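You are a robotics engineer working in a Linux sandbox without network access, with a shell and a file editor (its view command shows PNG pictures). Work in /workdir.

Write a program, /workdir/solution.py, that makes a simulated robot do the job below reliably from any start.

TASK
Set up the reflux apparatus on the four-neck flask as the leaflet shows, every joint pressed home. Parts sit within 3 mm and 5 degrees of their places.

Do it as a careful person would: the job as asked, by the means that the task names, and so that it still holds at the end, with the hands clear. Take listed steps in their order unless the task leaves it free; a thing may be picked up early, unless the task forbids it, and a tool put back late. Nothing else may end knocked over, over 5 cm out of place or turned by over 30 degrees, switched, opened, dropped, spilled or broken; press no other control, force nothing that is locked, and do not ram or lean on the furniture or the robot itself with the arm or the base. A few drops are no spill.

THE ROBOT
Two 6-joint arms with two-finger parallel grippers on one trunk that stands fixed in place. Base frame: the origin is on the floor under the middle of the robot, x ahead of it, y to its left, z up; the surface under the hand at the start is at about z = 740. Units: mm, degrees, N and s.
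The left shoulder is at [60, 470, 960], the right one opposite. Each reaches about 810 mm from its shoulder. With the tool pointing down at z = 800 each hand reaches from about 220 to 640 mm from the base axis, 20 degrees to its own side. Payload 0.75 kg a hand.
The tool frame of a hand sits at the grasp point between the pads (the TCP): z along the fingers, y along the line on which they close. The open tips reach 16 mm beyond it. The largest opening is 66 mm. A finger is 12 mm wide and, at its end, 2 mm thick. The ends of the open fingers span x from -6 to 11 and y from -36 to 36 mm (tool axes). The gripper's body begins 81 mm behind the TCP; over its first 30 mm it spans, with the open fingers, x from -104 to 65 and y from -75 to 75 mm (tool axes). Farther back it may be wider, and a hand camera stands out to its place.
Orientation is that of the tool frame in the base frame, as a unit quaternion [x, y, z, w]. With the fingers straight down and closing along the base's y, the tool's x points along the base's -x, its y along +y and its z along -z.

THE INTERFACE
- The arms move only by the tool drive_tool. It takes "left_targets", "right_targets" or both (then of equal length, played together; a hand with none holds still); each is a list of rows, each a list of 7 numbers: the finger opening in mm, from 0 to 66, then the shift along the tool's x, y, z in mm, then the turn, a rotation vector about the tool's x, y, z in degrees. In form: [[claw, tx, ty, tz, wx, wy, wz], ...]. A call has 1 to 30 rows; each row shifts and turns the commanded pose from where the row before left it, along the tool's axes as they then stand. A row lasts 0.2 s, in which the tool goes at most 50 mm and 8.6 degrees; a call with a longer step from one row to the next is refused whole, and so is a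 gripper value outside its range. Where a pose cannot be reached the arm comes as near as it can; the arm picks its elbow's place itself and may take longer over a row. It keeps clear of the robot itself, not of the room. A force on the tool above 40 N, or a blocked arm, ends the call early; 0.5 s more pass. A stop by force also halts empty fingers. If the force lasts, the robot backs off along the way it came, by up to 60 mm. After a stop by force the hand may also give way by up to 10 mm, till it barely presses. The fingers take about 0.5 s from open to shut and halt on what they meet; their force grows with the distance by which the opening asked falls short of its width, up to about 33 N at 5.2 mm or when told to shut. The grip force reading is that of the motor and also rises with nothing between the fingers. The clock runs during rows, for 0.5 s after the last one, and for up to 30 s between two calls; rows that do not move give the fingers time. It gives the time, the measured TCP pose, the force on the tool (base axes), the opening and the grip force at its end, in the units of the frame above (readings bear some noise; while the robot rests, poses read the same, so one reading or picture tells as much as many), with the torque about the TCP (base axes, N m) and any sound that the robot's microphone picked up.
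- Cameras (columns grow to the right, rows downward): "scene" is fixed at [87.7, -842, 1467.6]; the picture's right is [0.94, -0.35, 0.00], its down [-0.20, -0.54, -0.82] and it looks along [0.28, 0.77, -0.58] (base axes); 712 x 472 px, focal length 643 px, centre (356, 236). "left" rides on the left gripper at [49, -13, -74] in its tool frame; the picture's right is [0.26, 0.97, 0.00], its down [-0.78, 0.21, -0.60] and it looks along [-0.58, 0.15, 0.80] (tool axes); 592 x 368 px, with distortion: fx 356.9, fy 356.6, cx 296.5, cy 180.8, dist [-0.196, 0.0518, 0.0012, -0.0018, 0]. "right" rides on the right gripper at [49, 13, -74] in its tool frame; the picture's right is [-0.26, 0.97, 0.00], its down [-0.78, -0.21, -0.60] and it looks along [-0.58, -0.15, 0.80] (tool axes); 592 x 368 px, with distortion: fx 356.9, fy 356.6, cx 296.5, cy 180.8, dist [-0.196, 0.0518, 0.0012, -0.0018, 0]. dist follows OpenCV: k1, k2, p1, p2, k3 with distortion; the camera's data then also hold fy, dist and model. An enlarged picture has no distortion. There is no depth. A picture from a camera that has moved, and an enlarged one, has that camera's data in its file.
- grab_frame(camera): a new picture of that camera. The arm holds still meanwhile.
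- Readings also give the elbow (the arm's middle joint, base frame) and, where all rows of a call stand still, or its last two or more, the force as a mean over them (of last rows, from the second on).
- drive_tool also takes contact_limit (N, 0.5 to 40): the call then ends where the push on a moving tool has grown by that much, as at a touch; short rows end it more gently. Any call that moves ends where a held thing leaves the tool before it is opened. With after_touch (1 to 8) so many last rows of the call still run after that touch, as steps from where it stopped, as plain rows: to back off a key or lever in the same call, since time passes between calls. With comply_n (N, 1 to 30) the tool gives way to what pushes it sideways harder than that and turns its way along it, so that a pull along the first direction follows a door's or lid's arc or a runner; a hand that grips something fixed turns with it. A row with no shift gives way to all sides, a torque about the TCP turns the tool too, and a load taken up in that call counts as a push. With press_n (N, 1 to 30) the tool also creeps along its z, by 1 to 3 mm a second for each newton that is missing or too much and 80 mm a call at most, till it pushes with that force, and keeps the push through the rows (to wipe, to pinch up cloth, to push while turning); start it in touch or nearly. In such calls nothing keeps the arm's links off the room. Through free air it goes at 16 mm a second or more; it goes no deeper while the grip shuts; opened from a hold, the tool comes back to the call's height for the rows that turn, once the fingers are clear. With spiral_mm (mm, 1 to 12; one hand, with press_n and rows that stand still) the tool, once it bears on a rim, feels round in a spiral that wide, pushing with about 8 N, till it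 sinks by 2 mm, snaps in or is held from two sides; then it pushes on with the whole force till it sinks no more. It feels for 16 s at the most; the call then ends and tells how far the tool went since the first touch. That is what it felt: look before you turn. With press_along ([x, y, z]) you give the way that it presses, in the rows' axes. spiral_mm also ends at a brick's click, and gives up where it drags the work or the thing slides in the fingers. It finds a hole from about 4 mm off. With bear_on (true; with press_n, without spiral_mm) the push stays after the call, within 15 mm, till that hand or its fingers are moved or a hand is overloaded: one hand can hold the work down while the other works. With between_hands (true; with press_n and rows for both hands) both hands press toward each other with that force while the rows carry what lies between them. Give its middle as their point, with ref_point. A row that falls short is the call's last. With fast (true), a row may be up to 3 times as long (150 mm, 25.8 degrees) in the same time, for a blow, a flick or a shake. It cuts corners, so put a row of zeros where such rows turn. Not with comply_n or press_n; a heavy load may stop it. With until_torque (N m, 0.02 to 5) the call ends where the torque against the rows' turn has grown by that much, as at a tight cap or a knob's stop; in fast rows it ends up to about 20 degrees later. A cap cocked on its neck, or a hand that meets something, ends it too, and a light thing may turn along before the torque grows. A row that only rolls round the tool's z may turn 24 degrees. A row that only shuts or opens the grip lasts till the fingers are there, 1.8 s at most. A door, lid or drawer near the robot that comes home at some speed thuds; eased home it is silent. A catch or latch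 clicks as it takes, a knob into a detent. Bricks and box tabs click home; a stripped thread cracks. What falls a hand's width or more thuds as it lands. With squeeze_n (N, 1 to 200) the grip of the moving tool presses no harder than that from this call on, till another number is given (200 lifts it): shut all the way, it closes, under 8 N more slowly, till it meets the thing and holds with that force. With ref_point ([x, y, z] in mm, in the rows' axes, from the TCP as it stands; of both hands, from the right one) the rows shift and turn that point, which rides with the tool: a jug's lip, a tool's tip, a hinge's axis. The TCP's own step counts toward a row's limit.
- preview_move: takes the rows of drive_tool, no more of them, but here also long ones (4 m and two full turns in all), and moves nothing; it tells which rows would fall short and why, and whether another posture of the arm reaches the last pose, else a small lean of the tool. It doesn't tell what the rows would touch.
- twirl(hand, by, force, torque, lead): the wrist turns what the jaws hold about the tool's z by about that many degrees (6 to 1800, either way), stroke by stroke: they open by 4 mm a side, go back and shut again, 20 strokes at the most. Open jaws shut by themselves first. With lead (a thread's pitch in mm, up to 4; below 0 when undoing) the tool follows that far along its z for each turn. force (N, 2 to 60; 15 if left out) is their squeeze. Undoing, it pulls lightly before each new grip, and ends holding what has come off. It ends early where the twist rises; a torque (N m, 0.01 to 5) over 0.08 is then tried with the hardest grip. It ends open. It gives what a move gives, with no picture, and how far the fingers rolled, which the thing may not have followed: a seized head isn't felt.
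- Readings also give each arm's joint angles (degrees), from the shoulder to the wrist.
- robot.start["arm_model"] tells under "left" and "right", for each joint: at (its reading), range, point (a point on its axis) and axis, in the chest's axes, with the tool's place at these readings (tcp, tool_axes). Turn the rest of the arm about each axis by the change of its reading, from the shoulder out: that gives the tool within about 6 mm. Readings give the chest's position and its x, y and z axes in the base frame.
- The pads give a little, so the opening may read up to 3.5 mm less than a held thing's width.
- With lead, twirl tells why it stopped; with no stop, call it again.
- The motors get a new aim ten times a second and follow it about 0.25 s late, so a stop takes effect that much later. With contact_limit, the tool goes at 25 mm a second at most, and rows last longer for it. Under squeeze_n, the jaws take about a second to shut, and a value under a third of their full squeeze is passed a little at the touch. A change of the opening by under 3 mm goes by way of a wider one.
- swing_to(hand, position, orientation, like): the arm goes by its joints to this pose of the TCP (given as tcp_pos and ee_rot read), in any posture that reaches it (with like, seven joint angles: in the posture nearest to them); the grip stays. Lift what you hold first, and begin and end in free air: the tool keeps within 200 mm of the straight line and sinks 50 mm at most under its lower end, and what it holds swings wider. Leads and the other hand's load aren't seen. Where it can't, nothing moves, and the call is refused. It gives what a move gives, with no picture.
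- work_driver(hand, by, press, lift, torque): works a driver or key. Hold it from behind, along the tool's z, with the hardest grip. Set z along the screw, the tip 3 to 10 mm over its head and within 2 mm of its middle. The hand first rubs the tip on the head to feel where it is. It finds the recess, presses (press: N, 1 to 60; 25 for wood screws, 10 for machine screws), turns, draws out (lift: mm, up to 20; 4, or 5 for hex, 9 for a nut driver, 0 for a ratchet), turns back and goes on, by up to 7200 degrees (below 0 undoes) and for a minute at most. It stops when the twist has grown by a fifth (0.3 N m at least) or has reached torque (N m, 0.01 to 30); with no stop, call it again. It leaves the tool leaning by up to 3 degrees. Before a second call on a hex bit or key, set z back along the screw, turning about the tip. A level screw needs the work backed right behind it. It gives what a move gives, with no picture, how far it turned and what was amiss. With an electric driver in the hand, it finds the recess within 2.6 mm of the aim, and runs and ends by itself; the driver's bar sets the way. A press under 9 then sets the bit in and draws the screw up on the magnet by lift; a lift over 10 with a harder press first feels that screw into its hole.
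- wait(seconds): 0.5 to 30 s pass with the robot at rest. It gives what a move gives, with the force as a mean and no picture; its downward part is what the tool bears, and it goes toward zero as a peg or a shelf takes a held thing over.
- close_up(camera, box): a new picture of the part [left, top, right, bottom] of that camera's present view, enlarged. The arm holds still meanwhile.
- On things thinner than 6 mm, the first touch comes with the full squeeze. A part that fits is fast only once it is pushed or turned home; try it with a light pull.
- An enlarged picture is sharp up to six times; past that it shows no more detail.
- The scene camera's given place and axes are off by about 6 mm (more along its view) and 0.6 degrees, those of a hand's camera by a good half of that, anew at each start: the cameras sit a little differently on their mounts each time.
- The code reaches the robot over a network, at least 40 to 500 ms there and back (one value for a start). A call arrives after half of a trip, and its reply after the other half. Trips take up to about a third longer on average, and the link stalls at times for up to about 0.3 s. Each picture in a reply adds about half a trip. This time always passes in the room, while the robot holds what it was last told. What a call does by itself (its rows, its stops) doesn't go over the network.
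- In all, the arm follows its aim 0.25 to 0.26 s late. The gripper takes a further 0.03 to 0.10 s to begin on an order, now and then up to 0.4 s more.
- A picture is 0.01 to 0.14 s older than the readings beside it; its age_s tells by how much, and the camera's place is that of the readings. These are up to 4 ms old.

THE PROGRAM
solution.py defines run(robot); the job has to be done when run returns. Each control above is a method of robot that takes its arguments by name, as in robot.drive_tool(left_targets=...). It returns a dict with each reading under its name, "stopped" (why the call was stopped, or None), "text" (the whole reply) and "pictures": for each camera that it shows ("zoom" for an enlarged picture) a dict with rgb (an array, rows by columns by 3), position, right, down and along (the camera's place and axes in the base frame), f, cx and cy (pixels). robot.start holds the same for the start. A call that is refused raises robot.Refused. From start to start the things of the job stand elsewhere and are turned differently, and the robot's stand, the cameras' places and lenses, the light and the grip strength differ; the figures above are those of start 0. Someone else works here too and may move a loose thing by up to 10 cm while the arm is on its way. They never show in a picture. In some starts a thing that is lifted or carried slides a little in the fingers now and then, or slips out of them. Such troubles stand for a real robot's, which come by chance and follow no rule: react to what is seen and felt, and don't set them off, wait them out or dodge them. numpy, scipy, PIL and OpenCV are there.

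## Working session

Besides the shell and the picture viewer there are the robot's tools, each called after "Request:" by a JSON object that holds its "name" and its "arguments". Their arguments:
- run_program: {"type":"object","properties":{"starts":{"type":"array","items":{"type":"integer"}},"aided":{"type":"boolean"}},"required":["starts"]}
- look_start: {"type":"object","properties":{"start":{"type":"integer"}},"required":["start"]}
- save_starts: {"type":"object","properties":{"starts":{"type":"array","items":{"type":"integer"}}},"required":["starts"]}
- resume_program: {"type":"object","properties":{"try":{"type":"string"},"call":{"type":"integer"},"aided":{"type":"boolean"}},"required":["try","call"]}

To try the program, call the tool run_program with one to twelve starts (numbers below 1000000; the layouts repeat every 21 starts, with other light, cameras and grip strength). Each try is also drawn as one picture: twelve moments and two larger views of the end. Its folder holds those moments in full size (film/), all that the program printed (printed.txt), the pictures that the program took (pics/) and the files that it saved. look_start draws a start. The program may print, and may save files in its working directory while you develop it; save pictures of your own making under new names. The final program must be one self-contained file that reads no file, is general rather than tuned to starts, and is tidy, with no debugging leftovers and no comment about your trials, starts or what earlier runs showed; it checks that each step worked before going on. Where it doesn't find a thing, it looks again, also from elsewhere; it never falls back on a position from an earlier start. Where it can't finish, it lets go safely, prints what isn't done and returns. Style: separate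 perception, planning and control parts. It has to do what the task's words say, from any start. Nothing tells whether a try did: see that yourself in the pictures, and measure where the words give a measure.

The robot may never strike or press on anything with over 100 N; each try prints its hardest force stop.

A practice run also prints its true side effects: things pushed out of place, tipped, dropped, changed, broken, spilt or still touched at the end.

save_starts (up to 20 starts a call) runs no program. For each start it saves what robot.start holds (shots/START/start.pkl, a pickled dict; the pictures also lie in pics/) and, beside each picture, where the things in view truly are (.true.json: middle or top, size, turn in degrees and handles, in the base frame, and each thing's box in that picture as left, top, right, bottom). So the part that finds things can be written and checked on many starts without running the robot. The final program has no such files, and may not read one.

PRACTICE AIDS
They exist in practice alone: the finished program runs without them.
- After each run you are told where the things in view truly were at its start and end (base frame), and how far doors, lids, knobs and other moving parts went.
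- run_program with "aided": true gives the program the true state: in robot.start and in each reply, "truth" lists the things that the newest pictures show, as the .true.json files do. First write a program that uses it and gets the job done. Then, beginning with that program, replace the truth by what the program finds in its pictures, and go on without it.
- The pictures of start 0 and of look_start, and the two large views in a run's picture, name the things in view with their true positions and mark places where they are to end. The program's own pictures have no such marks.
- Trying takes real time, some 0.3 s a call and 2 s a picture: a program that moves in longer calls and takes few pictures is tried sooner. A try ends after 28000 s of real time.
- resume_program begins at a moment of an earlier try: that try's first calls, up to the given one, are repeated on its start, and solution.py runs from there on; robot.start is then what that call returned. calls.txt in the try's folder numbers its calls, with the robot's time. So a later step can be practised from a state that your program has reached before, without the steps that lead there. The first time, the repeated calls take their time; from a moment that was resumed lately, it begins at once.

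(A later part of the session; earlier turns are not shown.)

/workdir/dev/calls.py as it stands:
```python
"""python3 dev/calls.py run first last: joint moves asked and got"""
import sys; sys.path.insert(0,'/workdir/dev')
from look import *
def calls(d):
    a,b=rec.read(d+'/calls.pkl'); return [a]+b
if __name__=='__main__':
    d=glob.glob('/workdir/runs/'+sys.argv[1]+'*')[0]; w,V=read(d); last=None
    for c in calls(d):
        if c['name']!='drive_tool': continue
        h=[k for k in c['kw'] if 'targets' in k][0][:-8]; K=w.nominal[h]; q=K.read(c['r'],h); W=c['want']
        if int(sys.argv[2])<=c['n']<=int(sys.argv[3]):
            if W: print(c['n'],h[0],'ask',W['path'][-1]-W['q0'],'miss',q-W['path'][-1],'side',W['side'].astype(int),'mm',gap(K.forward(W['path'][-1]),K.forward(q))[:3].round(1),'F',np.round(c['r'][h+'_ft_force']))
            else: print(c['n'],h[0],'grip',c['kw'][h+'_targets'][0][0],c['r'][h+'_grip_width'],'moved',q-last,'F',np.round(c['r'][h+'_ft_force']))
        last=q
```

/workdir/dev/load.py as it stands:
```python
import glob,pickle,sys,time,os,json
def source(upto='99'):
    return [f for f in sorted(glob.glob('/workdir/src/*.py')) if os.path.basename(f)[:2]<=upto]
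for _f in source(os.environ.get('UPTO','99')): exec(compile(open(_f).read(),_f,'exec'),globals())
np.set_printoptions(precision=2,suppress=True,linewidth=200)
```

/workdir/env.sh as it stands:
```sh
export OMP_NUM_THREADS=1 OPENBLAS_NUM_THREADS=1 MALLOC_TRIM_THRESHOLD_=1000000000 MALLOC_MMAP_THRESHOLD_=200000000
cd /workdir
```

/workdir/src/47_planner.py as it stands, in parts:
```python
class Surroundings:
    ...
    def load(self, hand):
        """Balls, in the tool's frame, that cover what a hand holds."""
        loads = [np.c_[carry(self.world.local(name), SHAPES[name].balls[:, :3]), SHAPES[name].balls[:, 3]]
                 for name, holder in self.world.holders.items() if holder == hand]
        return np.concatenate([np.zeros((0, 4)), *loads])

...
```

Request:
{"name": "run_program", "arguments": {"starts": [2124,2125,2126,2127,2128,2129,2130,2131,2132], "aided": true}}

```text
start 2124: the program ran to its end; ended at 674 s after 341 calls; force stops 0; side effects: none; picture: runs/037_start2124/film.png
truly, at the start (base frame, mm): red septum middle [449.0, -191.0, 761.0], turned 93.0 degrees; thermometer adapter middle [320.0, -170.0, 769.0], turned 12.0 degrees; dropping funnel middle [345.0, 193.0, 830.0], turned -90.0 degrees; bulb condenser middle [535.0, 217.0, 834.0], turned -18.0 degrees; yellow thermometer middle [516.0, 283.0, 861.0], turned -101.0 degrees; green stopper middle [294.0, 159.0, 762.0], turned 64.0 degrees; drying tube middle [421.0, -75.0, 799.0], turned 132.0 degrees; glassware holder middle [516.0, 283.0, 782.0], turned -101.0 degrees; glassware holder middle [454.0, -56.0, 759.0], turned -94.0 degrees; scrap tray middle [365.0, 545.0, 754.0], turned -90.0 degrees
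truly, at the end (base frame, mm): red septum middle [403.0, 100.0, 880.0], turned 163.0 degrees; thermometer adapter middle [450.0, 50.0, 887.0], turned 12.0 degrees; dropping funnel middle [447.0, 178.0, 942.0], turned -89.0 degrees; bulb condenser middle [460.0, 100.0, 961.0], turned -89.0 degrees; yellow thermometer middle [450.0, 52.0, 882.0], turned -58.0 degrees; green stopper middle [450.0, 218.0, 1019.0], turned 88.0 degrees; drying tube middle [450.0, 100.0, 1072.0], turned 159.0 degrees; scrap tray middle [365.0, 545.0, 754.0], turned -90.0 degrees; clamp knob middle [350.0, 680.0, 754.0], turned -90.0 degrees; filter hood middle [500.0, 640.0, 784.0], turned -90.0 degrees; clogged cartridge middle [520.0, 530.0, 770.0], turned -90.0 degrees; filter base middle [460.0, 780.0, 817.0], turned -90.0 degrees; glassware holder middle [516.0, 283.0, 782.0], turned -101.0 degrees
The adapter is home.
The septum is home.
The condenser is home.
The funnel is home.
The drying tube is home.
The stopper is home.
The thermometer is home.
The apparatus is set up.

start 2125: the program ran to its end; ended at 828 s after 499 calls; force stops 0; side effects: none; picture: runs/037_start2125/film.png
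truly, at the start (base frame, mm): red septum middle [407.0, -75.0, 761.0], turned 94.0 degrees; thermometer adapter middle [349.0, -247.0, 769.0], turned -124.0 degrees; dropping funnel middle [532.0, 364.0, 757.0], turned -100.0 degrees; bulb condenser middle [337.0, 73.0, 834.0], turned 124.0 degrees; yellow thermometer middle [467.0, 298.0, 861.0], turned -91.0 degrees; green stopper middle [549.0, -227.0, 762.0], turned 131.0 degrees; drying tube middle [328.0, -2.0, 783.0], turned 100.0 degrees; glassware holder middle [388.0, -185.0, 759.0], turned -85.0 degrees; glassware holder middle [467.0, 298.0, 782.0], turned -92.0 degrees; scrap tray middle [365.0, 495.0, 754.0], turned -90.0 degrees
truly, at the end (base frame, mm): red septum middle [403.0, 50.0, 880.0], turned 142.0 degrees; thermometer adapter middle [450.0, 0.0, 887.0], turned -126.0 degrees; dropping funnel middle [447.0, 129.0, 942.0], turned -92.0 degrees; bulb condenser middle [461.0, 50.0, 961.0], turned -90.0 degrees; yellow thermometer middle [450.0, 2.0, 882.0], turned -122.0 degrees; green stopper middle [450.0, 168.0, 1019.0], turned 170.0 degrees; drying tube middle [450.0, 50.0, 1072.0], turned 101.0 degrees; scrap tray middle [365.0, 495.0, 754.0], turned -90.0 degrees; clamp knob middle [350.0, 630.0, 754.0], turned -90.0 degrees; filter hood middle [500.0, 590.0, 784.0], turned -90.0 degrees; clogged cartridge middle [509.0, 499.0, 770.0], turned -68.0 degrees; filter base middle [460.0, 730.0, 817.0], turned -90.0 degrees; glassware holder middle [467.0, 298.0, 782.0], turned -92.0 degrees; glassware holder middle [388.0, -185.0, 759.0], turned -85.0 degrees
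The adapter is home.
Going over it again: the septum was not where it had been.
The septum is home.
The condenser faces the wrong way.
The condenser is home.
The funnel is home.
Going over it again: no hand gets at the drying tube.
Going over it again: no hand gets at the drying tube.
The drying tube is home.
The stopper is home.
The thermometer is home.
The apparatus is set up.

start 2126: the program ran to its end; ended at 731 s after 343 calls; force stops 0; side effects: none; picture: runs/037_start2126/film.png
truly, at the start (base frame, mm): red septum middle [348.0, -61.0, 761.0], turned -45.0 degrees; thermometer adapter middle [420.0, -122.0, 769.0], turned -9.0 degrees; dropping funnel middle [438.0, 102.0, 830.0], turned -26.0 degrees; bulb condenser middle [408.0, 310.0, 834.0], turned -40.0 degrees; yellow thermometer middle [482.0, 222.0, 861.0], turned -102.0 degrees; green stopper middle [423.0, -310.0, 751.0], turned -11.0 degrees; drying tube middle [351.0, -275.0, 783.0], turned -125.0 degrees; glassware holder middle [444.0, -227.0, 759.0], turned -98.0 degrees; glassware holder middle [482.0, 222.0, 782.0], turned -102.0 degrees
truly, at the end (base frame, mm): red septum middle [403.0, 0.0, 880.0], turned -31.0 degrees; thermometer adapter middle [450.0, -50.0, 887.0], turned -31.0 degrees; dropping funnel middle [447.0, 78.0, 942.0], turned -91.0 degrees; bulb condenser middle [460.0, 0.0, 961.0], turned -89.0 degrees; yellow thermometer middle [450.0, -48.0, 882.0], turned -103.0 degrees; green stopper middle [450.0, 118.0, 1019.0], turned 107.0 degrees; drying tube middle [450.0, 0.0, 1072.0], turned -144.0 degrees; clamp knob middle [350.0, 580.0, 754.0], turned -90.0 degrees; scrap tray middle [365.0, 445.0, 754.0], turned -90.0 degrees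; filter hood middle [500.0, 540.0, 784.0], turned -90.0 degrees; filter base middle [460.0, 680.0, 817.0], turned -90.0 degrees; clogged cartridge middle [520.0, 430.0, 770.0], turned -90.0 degrees; pressure plate middle [350.0, 790.0, 751.0], turned -90.0 degrees
The adapter is home.
The septum is home.
The condenser is home.
The funnel is home.
The drying tube is home.
The stopper is home.
The thermometer is home.
The apparatus is set up.

start 2127: the program ran to its end; ended at 771 s after 374 calls; force stops 0; side effects: none; picture: runs/037_start2127/film.png
truly, at the start (base frame, mm): red septum middle [497.0, -33.0, 761.0], turned -34.0 degrees; thermometer adapter middle [480.0, -116.0, 785.0], turned -21.0 degrees; dropping funnel middle [442.0, 227.0, 830.0], turned 76.0 degrees; bulb condenser middle [423.0, 8.0, 834.0], turned -18.0 degrees; yellow thermometer middle [427.0, 313.0, 861.0], turned -96.0 degrees; green stopper middle [536.0, 199.0, 762.0], turned -173.0 degrees; drying tube middle [449.0, -180.0, 783.0], turned 45.0 degrees; glassware holder middle [396.0, -89.0, 759.0], turned -93.0 degrees; glassware holder middle [427.0, 313.0, 782.0], turned -96.0 degrees
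truly, at the end (base frame, mm): red septum middle [403.0, 100.0, 880.0], turned -66.0 degrees; thermometer adapter middle [450.0, 50.0, 887.0], turned -8.0 degrees; dropping funnel middle [447.0, 178.0, 942.0], turned -91.0 degrees; bulb condenser middle [460.0, 100.0, 961.0], turned -89.0 degrees; yellow thermometer middle [450.0, 52.0, 882.0], turned -154.0 degrees; green stopper middle [450.0, 218.0, 1019.0], turned 177.0 degrees; drying tube middle [450.0, 100.0, 1072.0], turned 33.0 degrees; liner lid middle [375.0, -540.0, 747.0], turned -90.0 degrees; white liner middle [465.0, -540.0, 785.0], turned -90.0 degrees; red gasket middle [350.0, -660.0, 769.0], turned -90.0 degrees; parts board middle [415.0, -660.0, 755.0], turned -90.0 degrees; reactor head middle [460.0, -660.0, 781.0], turned -90.0 degrees
The adapter is home.
The septum is home.
The condenser is home.
The funnel is home.
The drying tube is home.
The stopper is home.
The thermometer is home.
The apparatus is set up.

start 2128: the program ran to its end; ended at 964 s after 431 calls; force stops 0; side effects: none; picture: runs/037_start2128/film.png
truly, at the start (base frame, mm): red septum middle [303.0, -124.0, 761.0], turned -141.0 degrees; thermometer adapter middle [413.0, -297.0, 769.0], turned 180.0 degrees; dropping funnel middle [613.0, -163.0, 818.0], turned 178.0 degrees; bulb condenser middle [545.0, -121.0, 770.0], turned 140.0 degrees; yellow thermometer middle [435.0, 37.0, 861.0], turned -91.0 degrees; green stopper middle [370.0, -308.0, 762.0], turned -23.0 degrees; drying tube middle [613.0, -69.0, 783.0], turned 36.0 degrees; glassware holder middle [435.0, 37.0, 782.0], turned -91.0 degrees; glassware holder middle [430.0, -400.0, 759.0], turned -90.0 degrees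; scrap tray middle [365.0, 245.0, 754.0], turned -90.0 degrees; clogged cartridge middle [520.0, 230.0, 770.0], turned -90.0 degrees; clamp knob middle [350.0, 380.0, 754.0], turned -90.0 degrees; filter hood middle [500.0, 340.0, 784.0], turned -90.0 degrees; leaflet middle [691.0, -315.0, 873.0], turned -91.0 degrees
truly, at the end (base frame, mm): red septum middle [403.0, -200.0, 880.0], turned -126.0 degrees; thermometer adapter middle [450.0, -250.0, 887.0], turned 154.0 degrees; dropping funnel middle [447.0, -122.0, 942.0], turned -91.0 degrees; bulb condenser middle [460.0, -200.0, 961.0], turned -91.0 degrees; yellow thermometer middle [450.0, -248.0, 882.0], turned -129.0 degrees; green stopper middle [450.0, -82.0, 1019.0], turned -89.0 degrees; drying tube middle [450.0, -200.0, 1072.0], turned -15.0 degrees; pressure plate middle [350.0, 590.0, 751.0], turned -90.0 degrees; clamp knob middle [350.0, 380.0, 754.0], turned -90.0 degrees; filter base middle [460.0, 480.0, 817.0], turned -90.0 degrees; filter hood middle [500.0, 340.0, 784.0], turned -90.0 degrees; scrap tray middle [365.0, 245.0, 754.0], turned -90.0 degrees; leaflet middle [689.0, 480.0, 873.0], turned -90.0 degrees
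The adapter is home.
The septum is home.
The condenser is home.
Going over it again: things near the funnel may have moved.
The funnel is home.
The drying tube is home.
The stopper is home.
The thermometer is home.
The apparatus is set up.

start 2129: the program ran to its end; ended at 887 s after 418 calls; force stops 0; side effects: none; picture: runs/037_start2129/film.png
truly, at the start (base frame, mm): red septum middle [313.0, -222.0, 761.0], turned 22.0 degrees; thermometer adapter middle [483.0, -264.0, 769.0], turned 41.0 degrees; dropping funnel middle [372.0, 120.0, 830.0], turned -140.0 degrees; bulb condenser middle [311.0, 69.0, 850.0], turned 96.0 degrees; yellow thermometer middle [434.0, 63.0, 861.0], turned -77.0 degrees; green stopper middle [444.0, -211.0, 774.0], turned 167.0 degrees; drying tube middle [459.0, -68.0, 783.0], turned -23.0 degrees; pressure plate middle [300.0, 640.0, 751.0], turned -90.0 degrees; filter base middle [410.0, 530.0, 817.0], turned -90.0 degrees; glassware holder middle [380.0, -350.0, 759.0], turned -90.0 degrees; leaflet middle [642.0, -245.0, 873.0], turned -88.0 degrees; leaflet middle [639.0, 530.0, 873.0], turned -90.0 degrees; filter hood middle [450.0, 390.0, 784.0], turned -90.0 degrees; glassware holder middle [434.0, 63.0, 782.0], turned -77.0 degrees
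truly, at the end (base frame, mm): red septum middle [353.0, -150.0, 880.0], turned 62.0 degrees; thermometer adapter middle [400.0, -200.0, 887.0], turned 19.0 degrees; dropping funnel middle [397.0, -72.0, 942.0], turned -88.0 degrees; bulb condenser middle [410.0, -150.0, 961.0], turned -90.0 degrees; yellow thermometer middle [400.0, -198.0, 882.0], turned -98.0 degrees; green stopper middle [400.0, -32.0, 1019.0], turned 130.0 degrees; drying tube middle [400.0, -150.0, 1072.0], turned -38.0 degrees; filter base middle [410.0, 530.0, 817.0], turned -90.0 degrees; clamp knob middle [300.0, 430.0, 754.0], turned -90.0 degrees; filter hood middle [450.0, 390.0, 784.0], turned -90.0 degrees; pressure plate middle [300.0, 640.0, 751.0], turned -90.0 degrees; scrap tray middle [315.0, 295.0, 754.0], turned -90.0 degrees; leaflet middle [639.0, 530.0, 873.0], turned -90.0 degrees; clogged cartridge middle [470.0, 280.0, 770.0], turned -90.0 degrees; glassware holder middle [380.0, -350.0, 759.0], turned -90.0 degrees
The adapter is home.
The septum is home.
The condenser is home.
The funnel is home.
The drying tube is home.
Going over it again: the stopper was not where it had been.
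The stopper is home.
The thermometer is home.
The apparatus is set up.

start 2130: the program ran to its end; ended at 687 s after 378 calls; force stops 0; side effects: none; picture: runs/037_start2130/film.png
truly, at the start (base frame, mm): red septum middle [352.0, 18.0, 761.0], turned 93.0 degrees; thermometer adapter middle [398.0, -134.0, 785.0], turned -31.0 degrees; dropping funnel middle [585.0, 300.0, 830.0], turned -76.0 degrees; bulb condenser middle [332.0, -62.0, 834.0], turned 137.0 degrees; yellow thermometer middle [528.0, 244.0, 861.0], turned -95.0 degrees; green stopper middle [445.0, 88.0, 762.0], turned 79.0 degrees; drying tube middle [419.0, -276.0, 783.0], turned 129.0 degrees; pressure plate middle [350.0, 790.0, 751.0], turned -90.0 degrees; glassware holder middle [438.0, -164.0, 759.0], turned -92.0 degrees; filter base middle [460.0, 680.0, 817.0], turned -90.0 degrees; clamp knob middle [350.0, 580.0, 754.0], turned -90.0 degrees
truly, at the end (base frame, mm): red septum middle [403.0, 0.0, 880.0], turned 75.0 degrees; thermometer adapter middle [450.0, -50.0, 887.0], turned -47.0 degrees; dropping funnel middle [446.0, 79.0, 942.0], turned -91.0 degrees; bulb condenser middle [460.0, 0.0, 961.0], turned -89.0 degrees; yellow thermometer middle [450.0, -48.0, 882.0], turned -148.0 degrees; green stopper middle [450.0, 118.0, 1019.0], turned 91.0 degrees; drying tube middle [450.0, 0.0, 1072.0], turned 136.0 degrees; liner lid middle [375.0, -640.0, 747.0], turned -90.0 degrees; white liner middle [465.0, -640.0, 785.0], turned -90.0 degrees; red gasket middle [350.0, -760.0, 769.0], turned -90.0 degrees; parts board middle [415.0, -760.0, 755.0], turned -90.0 degrees; reactor head middle [460.0, -760.0, 781.0], turned -90.0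 degrees
The adapter is home.
The septum is home.
Going over it again: things near the condenser may have moved.
Going over it again: things near the condenser may have moved.
The condenser is home.
The funnel is home.
The drying tube is home.
The stopper is home.
The thermometer is home.
The apparatus is set up.

start 2131: the program ran to its end; ended at 897 s after 411 calls; force stops 0; side effects: none; picture: runs/037_start2131/film.png
truly, at the start (base frame, mm): red septum middle [317.0, -368.0, 761.0], turned 67.0 degrees; thermometer adapter middle [409.0, -83.0, 769.0], turned -137.0 degrees; dropping funnel middle [540.0, -255.0, 842.0], turned 81.0 degrees; bulb condenser middle [367.0, -230.0, 834.0], turned -154.0 degrees; yellow thermometer middle [477.0, 15.0, 861.0], turned -90.0 degrees; green stopper middle [469.0, -314.0, 762.0], turned -16.0 degrees; drying tube middle [547.0, -97.0, 783.0], turned 52.0 degrees; glassware holder middle [477.0, 15.0, 782.0], turned -90.0 degrees; scrap tray middle [365.0, 245.0, 754.0], turned -90.0 degrees; clogged cartridge middle [520.0, 230.0, 770.0], turned -90.0 degrees
truly, at the end (base frame, mm): red septum middle [403.0, -200.0, 880.0], turned 150.0 degrees; thermometer adapter middle [450.0, -250.0, 887.0], turned 171.0 degrees; dropping funnel middle [447.0, -121.0, 942.0], turned -89.0 degrees; bulb condenser middle [461.0, -200.0, 961.0], turned -90.0 degrees; yellow thermometer middle [450.0, -248.0, 882.0], turned -98.0 degrees; green stopper middle [450.0, -82.0, 1019.0], turned -80.0 degrees; drying tube middle [450.0, -200.0, 1072.0], turned 46.0 degrees; pressure plate middle [350.0, 590.0, 751.0], turned -90.0 degrees; filter base middle [460.0, 480.0, 817.0], turned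 -90.0 degrees; clamp knob middle [350.0, 380.0, 754.0], turned -90.0 degrees; filter hood middle [500.0, 340.0, 784.0], turned -90.0 degrees; scrap tray middle [365.0, 245.0, 754.0], turned -90.0 degrees; leaflet middle [689.0, 480.0, 873.0], turned -90.0 degrees
The adapter is home.
The septum is home.
The condenser is home.
The funnel is home.
The drying tube is home.
The stopper is home.
The thermometer is home.
The apparatus is set up.

start 2132: the program ran to its end; ended at 633 s after 365 calls; force stops 0; side effects: none; picture: runs/037_start2132/film.png
truly, at the start (base frame, mm): red septum middle [319.0, -197.0, 761.0], turned -96.0 degrees; thermometer adapter middle [296.0, -390.0, 751.0], turned -2.0 degrees; dropping funnel middle [317.0, -10.0, 830.0], turned 106.0 degrees; bulb condenser middle [591.0, 161.0, 834.0], turned -108.0 degrees; yellow thermometer middle [394.0, 126.0, 861.0], turned -106.0 degrees; green stopper middle [476.0, -14.0, 762.0], turned 151.0 degrees; drying tube middle [360.0, -124.0, 783.0], turned -145.0 degrees; glassware holder middle [388.0, -314.0, 759.0], turned -92.0 degrees; glassware holder middle [394.0, 126.0, 782.0], turned -106.0 degrees; leaflet middle [674.0, -158.0, 873.0], turned -91.0 degrees; scrap tray middle [365.0, 345.0, 754.0], turned -90.0 degrees
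truly, at the end (base frame, mm): red septum middle [403.0, -100.0, 880.0], turned -71.0 degrees; thermometer adapter middle [450.0, -150.0, 887.0], turned 143.0 degrees; dropping funnel middle [446.0, -22.0, 942.0], turned -90.0 degrees; bulb condenser middle [460.0, -100.0, 961.0], turned -91.0 degrees; yellow thermometer middle [450.0, -148.0, 882.0], turned -157.0 degrees; green stopper middle [450.0, 18.0, 1019.0], turned 135.0 degrees; drying tube middle [450.0, -100.0, 1072.0], turned -105.0 degrees; clamp knob middle [350.0, 480.0, 754.0], turned -90.0 degrees; filter base middle [460.0, 580.0, 817.0], turned -90.0 degrees; filter hood middle [500.0, 440.0, 784.0], turned -90.0 degrees; scrap tray middle [365.0, 345.0, 754.0], turned -90.0 degrees; pressure plate middle [350.0, 690.0, 751.0], turned -90.0 degrees; glassware holder middle [388.0, -314.0, 759.0], turned -92.0 degrees; liner lid middle [375.0, -740.0, 747.0], turned -90.0 degrees; white liner middle [465.0, -740.0, 785.0], turned -90.0 degrees; clogged cartridge middle [520.0, 330.0, 770.0], turned -90.0 degrees
The adapter is home.
The septum is home.
The condenser is home.
The funnel is home.
The drying tube is home.
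The stopper is home.
The thermometer is home.
The apparatus is set up.
```

```bash
cd /workdir; . ./env.sh; cat tmp/lg.sh; cut -c1-190 runs/037_start2125/log.txt | grep -v look_at | head -230; cat tmp/e.log
```

```text
sed 's/ gauge.*//' /workdir/runs/$1*/log.txt | cut -c1-${2:-210} | grep -v look_at
   0    0   0  survey
  25   56   5   take_stock v8,9,10,11,12,13
  25   56  13    lacks [] sept[0, 0, 0] adap[0, -1, 0] funn[1, -1, 1] cond[0, 0, 0] ther[1, 0, 0] stop[0, -1, 0] dryi[0, 0, 0] gauge [2. 0. 1.]
  25   56  13   find adapter,septum,condenser,funnel,drying tube,stopper,thermometer,holder,rack,leaflet v8,9,10,11,12,13
  25   56  14    sept[0, 0, 0] adap[0, -1, 0] funn[1, -1, 1] cond[0, 0, 0] ther[1, 0, 0] stop[0, -1, 0] dryi[0, 0, 0] gauge [2. 0. 1.]
  25   56  14   sept[0, 0, 0] adap[0, -1, 0] funn[1, -1, 1] cond[0, 0, 0] ther[1, 0, 0] stop[0, -1, 0] dryi[0, 0, 0] gauge [2. 0. 1.]
  28   56  16   over v14,15,16
  28   56  26   in_the_way None
  28   56  29  pick adapter <r h46 a0 o50 m19.3 stan [350, -248, 740] q[40, 22, 117, -2, 40, -4]>
  31   84  29     track adapter True v17 3/3/0 80:0.86; adap[0, 0, 0] gauge [2. 0. 1.]
  33   87  30     track adapter True v18 3/3/0 85:0.82; adap[-1, 0, 0] gauge [2. 0. 1.]
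  38   93  30    close [ 0.8  2.9 52.5] [ 0.9  3.2 52.9] [ 0.8  3.4 52.7]
  38   93  30    width 22.3 of 24.0
  41   95  30    track adapter True v19,20 3/3/0 72:0.76; 3/3/0 20:0.71; adap[-1, 0, -1] gauge [2. 0. 1.]
  41   95  31  put adapter <r h46 a-0 o49 m8.5 stan [452, 12, 861] q[45, 41, 60, 20, 59, -8]>
  44  100  32     track adapter True v21,22 3/2/0 73:0.78; 2/2/0 4:0.36; adap[0, 0, 0] gauge [2. 0. 1.]
  46  107  33     track adapter True v21,22,23 3/2/0 72:0.78; 2/2/0 4:0.36; 2/0/0 75:0.71; adap[0, 0, 0] gauge [2. 0. 1.]
  46  107  33    aim sd 0.55 change [-0.1 -0.  -0.1  0.1 -0.  -0. ]
  60  121  34    # drive_tool None ['heard: snap']
  60  121  34   descend 38:-0.6/1.3 33:0.8/1.1 30:-0.1/0.7 28:-1.8/2.1 25:0.8/1.1 23:0.9/1.3 20:0.9/1.3 18:1.2/0.9 13:0.9/1.2 9:2.6/1.4 4:2.5/1.6 2:1.3/1.0 0:2.1/0.8 -2:1.6/0.3 F [ 0.  1. -0
  68  134  35   over v24,25,26 adap 0.0/0.0
  68  134  37  pick septum <r h41 a20 o51 m17.8 stan [409, -75, 741] q[56, 40, 87, -26, 42, 74]>
  72  144  37     track septum True v27 3/3/0 69:0.90; sept[-1, 0, 0] gauge [ 2. -0.  1.]
  74  147  37     track septum False v28 3/0/3 72:0.06; sept[-77, 29, -1] gauge [ 2. -0.  0.]
  75  147  38     track septum False v28,29 3/0/3 72:0.06; 3/0/3 74:0.06; sept[-81, 30, 0] gauge [ 2. -0.  1.]
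  78  147  39    find septum v28,29,30,31,32
  82  153  41     sept[0, 0, -1] gauge [ 2. -0.  0.]
  82  153  41    !! the septum was not where it had been
  86  158  43   over v35,36,37 adap 0.2/0.1
  86  158  50   in_the_way None
  86  158  51  pick septum <r h41 a20 o51 m17.9 stan [490, -104, 739] q[41, 41, 84, 0, 31, -4]>
  89  173  52     track septum True v38 3/3/0 70:0.87; sept[0, 0, 0] gauge [ 2. -0.  0.]
  91  176  52     track septum True v39 3/3/0 71:0.90; sept[0, 0, 0] gauge [ 2. -0.  0.]
  97  184  52    close [ 0.1  0.4 47.1] [ 0.2  0.9 47.7] [ 0.4  1.  47.7]
  97  184  52    width 24.1 of 25.2
 100  186  53    track septum True v40,41 3/3/0 54:0.82; 3/3/0 6:0.56; sept[-1, 0, -2] gauge [ 2. -0.  0.]
 100  186  53  put septum <r h41 a19 o51 m8.4 stan [415, 50, 861] q[62, 39, 65, -14, 47, -41]>
 103  191  54     track septum True v42,43 3/3/0 54:0.85; 3/3/0 23:0.85; sept[0, 1, 1] gauge [2. 0. 0.]
 105  196  55     track septum True v42,43,44 3/3/0 53:0.84; 3/3/0 23:0.79; 3/3/0 55:0.83; sept[0, 0, 0] gauge [2. 0. 0.]
 105  196  55    aim sd 0.46 change [ 0.1 -0.5  0.2  0.9  0.4  0.4]
 121  212  55    # drive_tool None ['heard: snap']
 121  212  55   descend 38:-1.0/1.3 33:0.6/1.2 30:-1.2/0.6 28:-0.3/1.2 25:0.4/1.6 23:1.8/1.2 21:3.9/2.2 18:6.1/2.1 13:2.5/1.3 9:1.1/0.6 4:0.6/0.8 2:2.1/0.6 0:2.2/0.5 -2:2.9/0.7 -3:4.2/0.7 -4
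 129  223  57   over v45,46,47 adap 0.3/0.1 sept 0.0/0.0
 129  223  61  pick condenser <l h135 a20 o60 m18.6 stan [348, 80, 740] q[-48, 43, 60, -12, 94, 145]>
 133  239  62     track condenser True v48 4/3/1 150:0.83; cond[1, 1, 1] gauge [ 2. -0.  0.]
 135  241  62     track condenser True v49 4/3/1 157:0.89; cond[1, 1, 1] gauge [ 2. -0.  0.]
 140  247  62    close [  0.3   0.3 141.6] [  0.2   0.8 141.5] [  0.1   0.5 141.5]
 140  247  62    width 32.9 of 34.0
 143  249  63    track condenser True v50,51 4/2/0 130:0.94; 5/5/0 199:0.85; cond[0, 0, 0] gauge [ 2. -0.  0.]
 143  249  63  put condenser <l h135 a20 o60 m8.0 stan [452, 50, 866] q[-47, 33, 55, 1, 75, 0]>
 147  259  64     track condenser True v52,53 4/2/0 126:0.89; 7/5/0 217:0.87; cond[0, 1, 1] gauge [ 2. -0.  0.]
 150  266  65     track condenser True v52,53,54 4/2/0 125:0.87; 7/5/0 215:0.83; 4/0/0 97:0.73; cond[0, 1, 0] gauge [ 2. -0.  0.]
 150  266  65    aim sd 0.45 change [-0.   0.   3.3  1.7  1.8  3.8]
 166  282  66    # drive_tool None ['heard: snap']
 166  282  66   descend 44:-1.2/1.3 39:-1.7/1.9 36:0.1/0.9 34:0.8/1.2 31:1.6/0.5 29:0.7/1.0 27:1.2/1.3 24:-0.2/0.7 19:0.3/1.0 14:-0.9/0.8 9:-0.6/0.5 4:-0.9/0.2 2:-0.3/0.3 0:1.1/0.7 -2:2.8/2.
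 177  305  69   over v55,56,57 adap 0.3/0.0 sept 0.1/0.0 cond 0.1/0.0
 177  305  76   in_the_way None
 177  305  80  pick condenser <r h84 a-55 o60 m19.6 stan [452, 50, 866] q[42, 43, 61, 55, 53, 99]>
 180  321  81     track condenser True v59 3/3/0 83:0.73; cond[1, -1, 0] gauge [ 2. -0.  0.]
 182  324  81     track condenser True v60 4/4/1 92:0.76; cond[1, -1, 0] gauge [ 2. -0.  0.]
 187  330  81    close [ 7.2  1.9 87.6] [ 7.3  1.6 88.2] [ 7.5  1.5 88.3]
 187  330  81    width 32.8 of 34.0
 188  333  82   # drive_tool None ['heard: pop']
 190  333  82    track condenser True v61,62 3/3/0 96:0.76; 3/2/0 76:0.91; cond[0, 0, 0] gauge [ 2. -0.  0.]
 190  333  82  put condenser <r h83 a-55 o60 m5.6 stan [452, 50, 866] q[40, 47, 53, 54, 62, 98]>
 193  335  84     track condenser True v63,64 3/3/0 96:0.76; 3/2/0 82:0.84; cond[0, 0, 1] gauge [ 2. -0.  0.]
 196  342  85     track condenser True v63,64,65 3/3/0 98:0.75; 3/2/0 83:0.69; 4/0/0 89:0.84; cond[0, 0, 0] gauge [ 2. -0.  0.]
 198  348  86     track condenser True v63,64,65,66 3/3/0 98:0.80; 3/2/0 84:0.73; 4/0/0 91:0.84; 7/7/0 233:0.88; cond[0, 0, 0] gauge [ 2. -0.  0.]
 198  348  86    aim sd 0.36 change [-0.2  0.1  1.3 -0.3 -0.2 -0.4]
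 217  368  86    # drive_tool None ['heard: snap']
 217  368  86   descend 44:-1.2/1.4 39:-2.0/0.8 36:-1.1/0.7 33:-1.1/1.2 31:0.5/1.2 29:0.9/0.3 26:2.1/0.4 24:4.5/0.6 19:4.3/1.2 14:4.9/1.4 9:4.6/1.3 4:4.7/1.3 2:4.4/0.7 0:2.4/0.3 -2:3.7/0.4 -
 228  389  88   over v67,68,69 adap 0.3/0.0 sept 0.1/0.1 cond 0.1/0.0
 228  389  89  pick funnel <l h171 a-55 o36 m15.2 stan [621, 336, 763] q[-20, 26, 135, 140, 25, -136]>
 231  396  89     track funnel True v71 7/7/0 225:0.81; funn[1, 0, 1] gauge [ 2. -0. -0.]
 233  399  90     track funnel True v72 7/7/0 187:0.83; funn[2, 0, 0] gauge [ 2. -0. -0.]
 237  404  90    close [  9.6  -5.6 174.6] [  9.2  -4.7 174.5] [  9.4  -5.1 173.8]
 237  404  90    width 24.4 of 22.8
 240  406  91    track funnel True v73,74 7/5/1 111:0.54; 3/0/0 97:0.88; funn[1, 1, 0] gauge [ 2.  0. -0.]
 240  406  91  put funnel <l h169 a-54 o51 m8.0 stan [453, 88, 861] q[-14, 36, 77, -74, 98, -49]>
 245  422  93     track funnel True v75,76 7/7/0 110:0.82; 7/5/0 197:0.82; funn[0, 0, 1] gauge [ 2.  0. -0.]
 248  427  94     track funnel True v75,76,77 7/7/0 110:0.75; 7/5/0 198:0.82; 5/2/0 148:0.74; funn[1, 0, 0] gauge [ 2.  0. -0.]
 248  427  94    aim sd 0.53 change [ 0.5  0.4 -0.   0.  -0.2 -1.6]
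 263  443  94    # drive_tool None ['heard: snap']
 263  443  94   descend 38:0.8/1.0 33:0.6/1.2 30:-0.9/0.3 27:-0.1/0.6 25:-0.5/1.5 23:1.2/1.6 20:-0.7/2.0 18:0.4/0.9 13:-0.5/1.8 9:0.3/1.7 4:-0.6/0.9 2:0.0/0.4 0:1.7/0.5 -2:3.2/0.5 -3:3.5/2.1
 274  461  96   over v78,79,80 adap 0.3/0.0 sept 0.1/0.1 cond 0.1/0.0 funn 0.1/0.1
 274  461  96  pick drying tube <l h61 a40 o53 m18.8 stan [330, -1, 740] q[-71, 39, 92, -123, -38, 84]>
 277  468  97     track drying tube True v82 2/2/0 71:0.79; dryi[-1, 1, 1] gauge [ 2. -0. -0.]
 279  471  97     track drying tube True v83 2/2/0 69:0.79; dryi[-1, 1, 1] gauge [ 2. -0. -0.]
 283  476  98    close [-2.1 -0.6 66.3] [-2.3 -0.4 66.6] [-0.5 -0.6 66.9]
 283  476  98    width 25.7 of 27.0
 286  478  98    track drying tube True v84,85 3/2/0 66:0.79; 4/4/0 89:0.88; dryi[-1, 1, 0] gauge [ 2. -0. -0.]
 286  478  98  put drying tube <l h61 a41 o53 m8.4 cond [453, 50, 1029] q[-55, 23, 61, -153, -64, 137]>
 289  484  99     track drying tube True v86,87 3/2/0 65:0.77; 3/2/0 87:0.80; dryi[1, 0, -1] gauge [ 2. -0. -0.]
 292  492 100     track drying tube True v86,87,88 3/2/0 66:0.77; 3/2/0 87:0.80; 4/3/0 79:0.61; dryi[0, 1, 0] gauge [ 2. -0. -0.]
 294  495 102     track drying tube True v86,87,88,89 3/1/0 67:0.72; 3/2/0 87:0.80; 4/3/0 78:0.51; 4/3/0 76:0.68; dryi[0, 0, 0] gauge [ 2. -0. -0.]
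 294  495 102    aim sd 0.60 change [-0.2  0.2  0.6 -0.1 -0.1 -0. ]
 309  511 102    # drive_tool None ['heard: snap']
 309  511 102   descend 38:-0.4/1.6 33:-0.3/0.6 30:0.1/0.1 28:-0.7/1.1 25:1.9/0.6 23:1.0/0.6 21:1.8/0.9 18:-0.1/1.4 13:0.0/1.4 9:1.0/1.2 4:0.8/1.1 2:1.7/1.0 0:1.5/0.8 -2:2.5/0.7 -3:3.3/0.1 F
 310  512 102   # drive_tool None ['heard: pop']
 313  519 102   # drive_tool None ["left hand out of reach, approached as far as the arm can: row 16 (row 16: the arm can't take that pose from this posture; short by 5.0 mm and 5.0 degrees)
 319  531 104   over v90,91,92 adap 0.3/0.0 sept 0.1/0.0 cond 0.1/0.0 funn 0.4/0.1 dryi 0.3/0.5
 319  531 106   in_the_way None
 319  531 106  find drying tube v90,91,92
 325  545 108   dryi[0, 0, 0] gauge [ 2.  0. -0.]
 325  545 108  !! no hand gets at the drying tube
 330  553 110   over v96,97,98 adap 0.3/0.0 sept 0.1/0.0 cond 0.1/0.0 funn 0.4/0.1 dryi 0.6/0.5
 330  553 112   in_the_way None
 330  553 112  find drying tube v96,97,98
 335  563 114   dryi[0, 1, 0] gauge [ 2.  1. -1.]
 335  563 114  !! no hand gets at the drying tube
 339  567 115   over v102,103,104 adap 0.3/0.0 sept 0.1/0.0 cond 0.1/0.0 funn 0.5/0.1 dryi 1.0/0.7
 339  567 118   in_the_way None
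 339  567 119  press drying tube <l h57 a-55 o53 m19.0 stan [453, 52, 1028] q[-32, 23, 69, -51, 65, -106]>
 342  578 119     track drying tube True v105 3/3/0 58:0.84; dryi[0, 0, 0] gauge [ 2.  1. -0.]
 344  580 119     track drying tube True v106 4/4/0 74:0.88; dryi[0, 0, 0] gauge [ 2.  1. -0.]
 349  587 119    close [-3.7  6.5 60.6] [-4.5  6.6 60. ] [-3.5  6.8 60.8]
 349  587 119    width 25.5 of 27.0
 351  589 119    # drive_tool None ['heard: snap']
 351  589 119   descend 2:-0.5/1.0 0:1.0/1.0 F [ 7. -5.  3.] [ 1.  1. -0.]
 358  597 121   over v107,108,109 adap 0.3/0.0 sept 0.1/0.0 cond 0.1/0.0 funn 0.5/0.1 dryi 0.0/0.0
 358  597 125  pick stopper <r h35 a20 o51 m10.8 stan [551, -227, 740] q[29, 40, 88, -7, 31, 11]>
 361  608 126     track stopper True v110 3/3/0 74:0.77; stop[0, 0, 0] gauge [ 3.  1. -0.]
 363  611 126     track stopper True v111 3/3/0 75:0.88; stop[1, 0, -1] gauge [ 3.  1. -0.]
 367  616 126    close [ 0.3  0.3 41.6] [ 0.9  0.7 41.4] [ 1.   1.6 41.4]
 367  616 126    width 23.7 of 25.2
 370  618 127    track stopper True v112,113 3/3/0 59:0.87; 3/3/0 15:0.80; stop[0, 0, -1] gauge [ 2.  1. -0.]
 370  618 132  put stopper <r h34 a20 o51 m10.0 stan [305, -58, 740] q[68, 35, 97, -29, 40, 84]>
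 373  629 133     track stopper True v114,115 3/3/0 56:0.80; 1/1/0 17:0.78; stop[0, 1, 0] gauge [ 3.  1. -0.]
 376  636 134     track stopper True v114,115,116 3/3/0 56:0.80; 1/1/0 16:0.78; 1/0/0 55:0.53; stop[0, 0, 0] gauge [ 2.  1. -0.]
 376  636 134    aim sd 0.47 change [ 1.1  0.  -0.3  0.   0.6  0. ]
 390  651 134   descend 38:3.5/1.7 33:4.1/2.1 30:1.8/0.6 28:1.1/1.7 25:-0.4/0.9 23:-0.5/1.9 20:-0.1/1.7 18:0.3/1.5 13:0.1/1.4 9:0.3/1.0 4:1.7/0.4 2:1.7/0.3 0:0.6/1.0 -2:1.9/0.3 F [-2.  0. -1
 394  658 134   # drive_tool None ["left hand out of reach, approached as far as the arm can: row 9 (row 9: the arm can't take that pose from this posture; short by 35.0 mm and 6.0 degrees)"
 399  666 136   over v117,118,119 adap 0.3/0.0 sept 0.1/0.0 cond 0.1/0.0 funn 0.5/0.1 dryi 0.1/0.0
 399  666 138   in_the_way None
 399  666 139  pick stopper <l h43 a20 o51 m18.4 stan [305, -59, 740] q[-65, 46, 74, 1, 42, 1]>
 402  678 140     track stopper True v120 3/3/0 68:0.78; stop[0, 0, 0] gauge [ 2.  1. -0.]
 404  680 140     track stopper True v121 3/3/0 69:0.85; stop[0, 0, -1] gauge [ 3.  1. -0.]
 408  686 140    close [ 0.4 -0.1 49.1] [ 0.1 -0.6 49.1] [ 0.6  0.2 49.4]
 408  686 140    width 25.3 of 25.2
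 411  688 141    track stopper True v122,123 3/3/0 61:0.80; 3/3/0 57:0.75; stop[0, 0, 0] gauge [ 2.  1. -0.]
 411  688 141  put stopper <l h41 a20 o52 m8.4 funn [453, 159, 999] q[-30, 6, 94, -19, 51, -14]>
 415  696 141     track stopper True v124,125 3/2/0 61:0.77; 3/2/0 107:0.76; stop[0, 0, 1] gauge [ 3.  1. -0.]
 418  702 142     track stopper True v124,125,126 3/2/0 61:0.80; 3/2/0 106:0.80; 2/1/1 100:0.83; stop[0, 0, 1] gauge [ 3.  1. -0.]
 418  702 142    aim sd 0.52 change [ 0.3 -0.4 -0.4  0.2  0.1 -0.1]
 432  716 142    # drive_tool None ['heard: snap']
 432  716 142   descend 38:1.1/1.8 33:1.7/0.5 30:-0.1/0.7 28:1.4/0.8 25:-0.4/0.9 23:-0.5/1.3 21:-0.4/1.4 18:-1.1/0.6 13:-0.7/1.1 9:0.8/1.2 4:-1.0/0.7 2:0.3/0.4 0:1.9/0.8 -2:2.1/0.5 F [-4.  2
 440  726 143   over v127,128,129 adap 0.3/0.0 sept 0.1/0.0 cond 0.1/0.0 funn 0.5/0.1 dryi 0.2/0.1 stop 0.0/0.0
 440  726 145  pick thermometer <l h161 a-90 o33 m18.4 stan [469, 295, 755] q[-46, 28, 130, 118, 80, 20]>
 445  740 145     track thermometer True v130 3/3/0 89:0.85; ther[0, 0, -1] gauge [ 3.  1. -0.]
 447  743 146     track thermometer True v131 2/2/0 99:0.88; ther[1, 1, 0] gauge [ 3.  1. -0.]
 451  748 146    close [ -4.9  -4.9 161. ] [ -4.2  -4.9 160.3] [ -3.5  -4.8 160.4]
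 451  748 146    width 3.3 of 7.0
 454  752 147    track thermometer True v132,133 2/2/1 19:0.83; 4/1/0 127:0.90; ther[0, 0, 0] gauge [ 3.  1. -0.]
 454  752 147  put thermometer <l h160 a-87 o30 m8.5 adap [452, 50, 790] q[-66, 44, 82, 104, 57, 82]>
 458  763 148     track thermometer True v134,135 1/1/1 19:0.83; 3/3/0 121:0.88; ther[0, 1, 0] gauge [ 3.  1. -0.]
 461  774 149     track thermometer True v134,135,136 1/1/1 19:0.83; 3/3/0 121:0.91; 2/2/0 75:0.92; ther[0, 0, 0] gauge [ 3.  1. -0.]
 461  774 149    aim sd 0.51 change [ 0.2  0.1  0.1 -0.  -0.  -0. ]
 489  805 149    # drive_tool None ['heard: snap']
 489  805 149   descend 150:-3.0/0.4 145:-0.8/1.0 142:-2.6/1.8 140:0.5/0.5 137:1.8/1.5 135:1.9/1.2 133:1.0/0.5 130:2.9/0.4 120:1.5/0.3 109:1.6/0.2 99:0.8/0.0 88:0.6/0.2 78:2.5/0.5 67:2.2/0.5
 499  827 151   over v137,138,139 adap 0.3/0.0 sept 0.1/0.0 cond 0.1/0.0 funn 0.5/0.1 dryi 0.2/0.1 stop 0.2/0.0 ther 0.0/0.0
 499  827 151 end pics 140
8820 131
3000 981 0.431 held 0.76 seated 0.90 inverted 0.86 recall 0.899 median 1.17 p90 3.07 false/pic 3.85
```

View /workdir/runs/037_start2125/film.png

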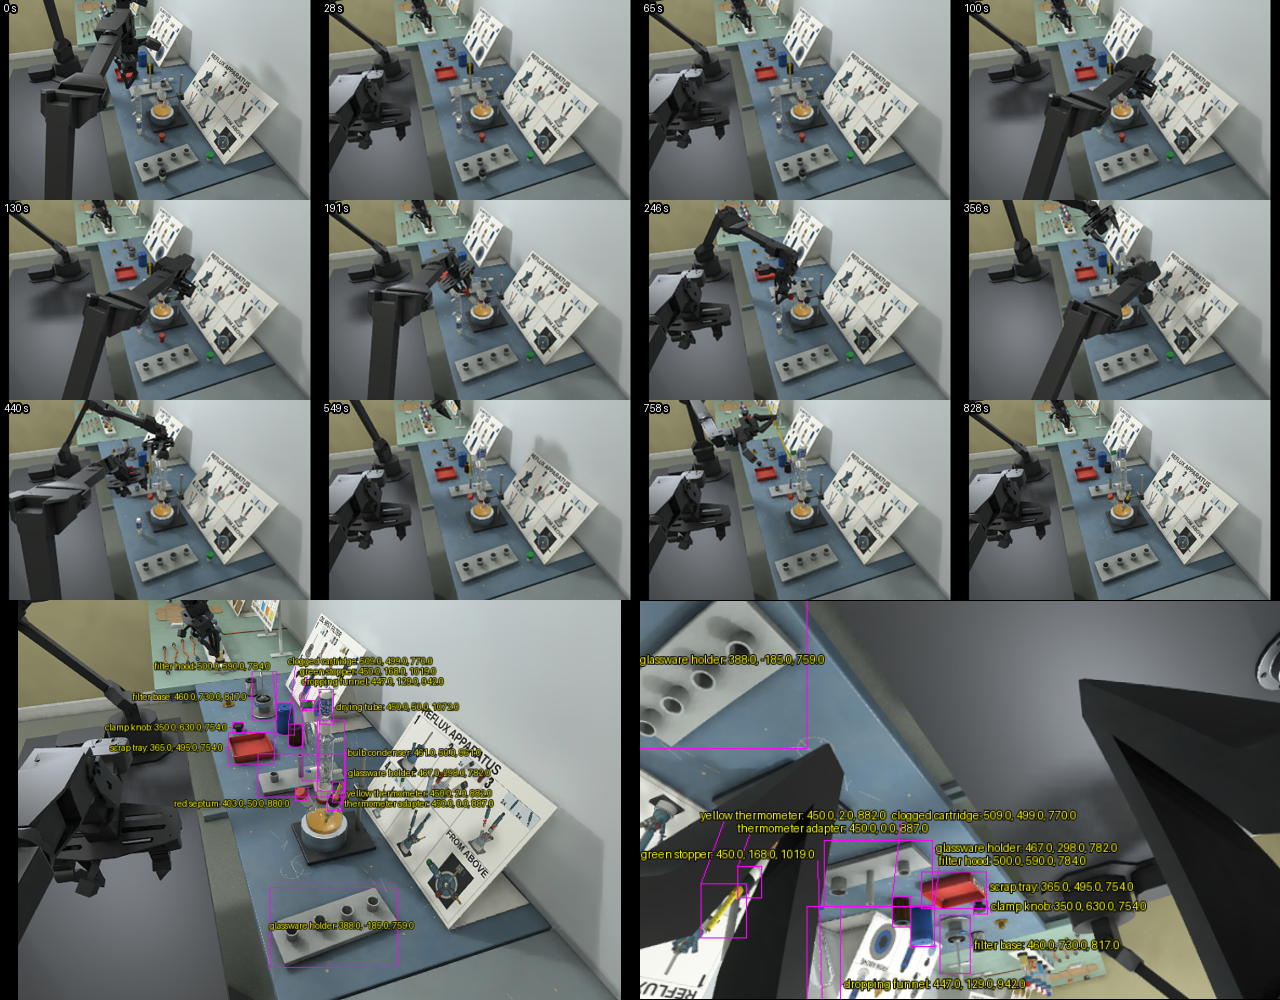

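```bash
cd /workdir; . ./env.sh; python3 - <<'E'
import sys,pickle; sys.path.insert(0,'/workdir/dev')
from load import *
f=open('runs/037_start2125/views.pkl','rb'); pickle.load(f)
last=None
while True:
    try: v=pickle.load(f)
    except EOFError: break
    for t in v['truth'] or []:
        if t['name']=='clogged cartridge':
            k=(tuple(np.round(t['centre'])),t.get('turn') or t.get('yaw'))
            if k!=last: print(v['i'],v['call'],k); last=k
            seen=(v['i'],v['call'])
    if v['i'] in (70,71,74,129,131): print(' last seen',seen)
E
cat dev/look.py
```

```text
3 3 ((np.float64(520.0), np.float64(480.0), np.float64(770.0)), -90.0)
 last seen (69, 226)
 last seen (71, 231)
 last seen (74, 240)
75 244 ((np.float64(509.0), np.float64(499.0), np.float64(770.0)), -68.0)
 last seen (129, 440)
 last seen (131, 447)
"""python3 dev/look.py run i j k ...: views with the estimate and the found marks drawn in"""
import sys; sys.path.insert(0,'/workdir/dev')
from load import *
import rec
def read(d):
    start,V=rec.read(d+'/views.pkl'); w=World(start); return w,V
def restore(w,v):
    for k,x in v['world'].items(): setattr(w,k,copy.copy(x))
    w.clutter=Solids(*v['clutter']); p=Picture.__new__(Picture); p.__dict__.update(v['picture']); p.rgb=rec.rgb(v)
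    return View(p,Marks(**v['marks']),v['postures'],v['openings'])
def draw(w,view,k=1.3,outline=True):
    p=view.picture; im=cv2.resize(p.rgb[...,::-1],None,fx=k,fy=k,interpolation=cv2.INTER_CUBIC); eye=w.eye(p.camera,view.postures); sc=w.screens(p.camera,view.postures,view.openings)
    for n in w.anchors if outline else ():
        F=w.frame(n,view.postures); pts,_=visible_outline(p,eye,SHAPES[n],F,sc)
        for u in p.pixels(carry(inverse(eye)@F,pts))*k if len(pts) else (): cv2.circle(im,(int(u[0]*8-4),int(u[1]*8-4)),6,(0,255,0),-1,cv2.LINE_AA,3)
    m=view.marks
    for l,r,s,lv in zip(m.labels,m.rays,m.scores,m.levels):
        if s>.4:
            u=p.pixels(np.r_[r,1])*k; c=(0,0,255) if lv==1 else (255,0,255); cv2.drawMarker(im,(int(u[0]),int(u[1])),c,0,7)
            if lv==1: cv2.putText(im,LABELS[l][:2]+LABELS[l].split()[-1][:2],(int(u[0])+4,int(u[1])),0,.35,c,1)
    return im
if __name__=='__main__':
    d=glob.glob('/workdir/runs/'+sys.argv[1]+'*')[0] if '/' not in sys.argv[1] else sys.argv[1]; w,V=read(d); V={v['i']:v for v in V}; ims=[]
    for a in sys.argv[2:]:
        i=int(a.rstrip('r')); im=draw(w,restore(w,V[i]),outline=a[-1]!='r'); im=cv2.resize(im,(770,480),interpolation=cv2.INTER_AREA); cv2.putText(im,'%d %s'%(i,V[i]['cam']),(5,18),0,.6,(0,0,255),2); ims.append(im)
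    ims+=[ims[0]*0]*(len(ims)%2); cv2.imwrite('/workdir/tmp/v.png',np.vstack([np.hstack(ims[i:i+2]) for i in range(0,len(ims),2)]))
```

```bash
cd /workdir; . ./env.sh; python3 dev/calls.py 037_start2125 236 246; python3 dev/look.py 037_start2125 71 73 74 75 76 70
```

```text
236 l ask [ 0.19  0.6  -0.46  0.56  0.01 -0.32] miss [ 0.09  0.16 -0.04  0.27  0.15 -0.29] side [ 1  1 -1  1  1 -1] mm [ 0.4  0.6 -0.6] F [-3.  1.  2.]
237 l grip 0.0 24.4 moved [ 0.08  0.02 -0.    0.92  0.09 -0.89] F [-0. -1.  2.]
238 l ask [ -0.01  -7.19   0.54 -13.38  -5.13  14.02] miss [ 0.04  0.16  0.29  2.94  0.04 -2.95] side [ 1  1 -1  1  1 -1] mm [-1.1 -1.4 -1.4] F [ 3. -2. -5.]
241 l ask [ -5.15  -4.51  -5.27 -74.31  19.77  44.26] miss [ 0.07 -0.11  0.32  0.46 -0.51 -0.52] side [ 0 -1  1 -1 -1  1] mm [-0.4 -0.2 -0.6] F [-3.  1.  1.]
242 l ask [  4.9  -23.27 -30.7  -67.91  61.16   9.76] miss [-0.03  0.29 -0.1   0.13 -0.   -0.56] side [ 1  1 -1 -1  1 -1] mm [ 1.  0. -1.] F [-0. -0. -4.]
243 l ask [  6.67  41.16 -24.38 -68.66   3.71  25.35] miss [-0.2   0.03 -0.33  0.24  0.21 -0.42] side [ 1 -1 -1 -1  1  1] mm [-1.  -1.   0.6] F [-6.  2. -2.]
246 r grip 66.0 65.4 moved [ 93.94 -67.96  50.82  73.6  -31.14  54.22] F [ 0. -0.  0.]
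```

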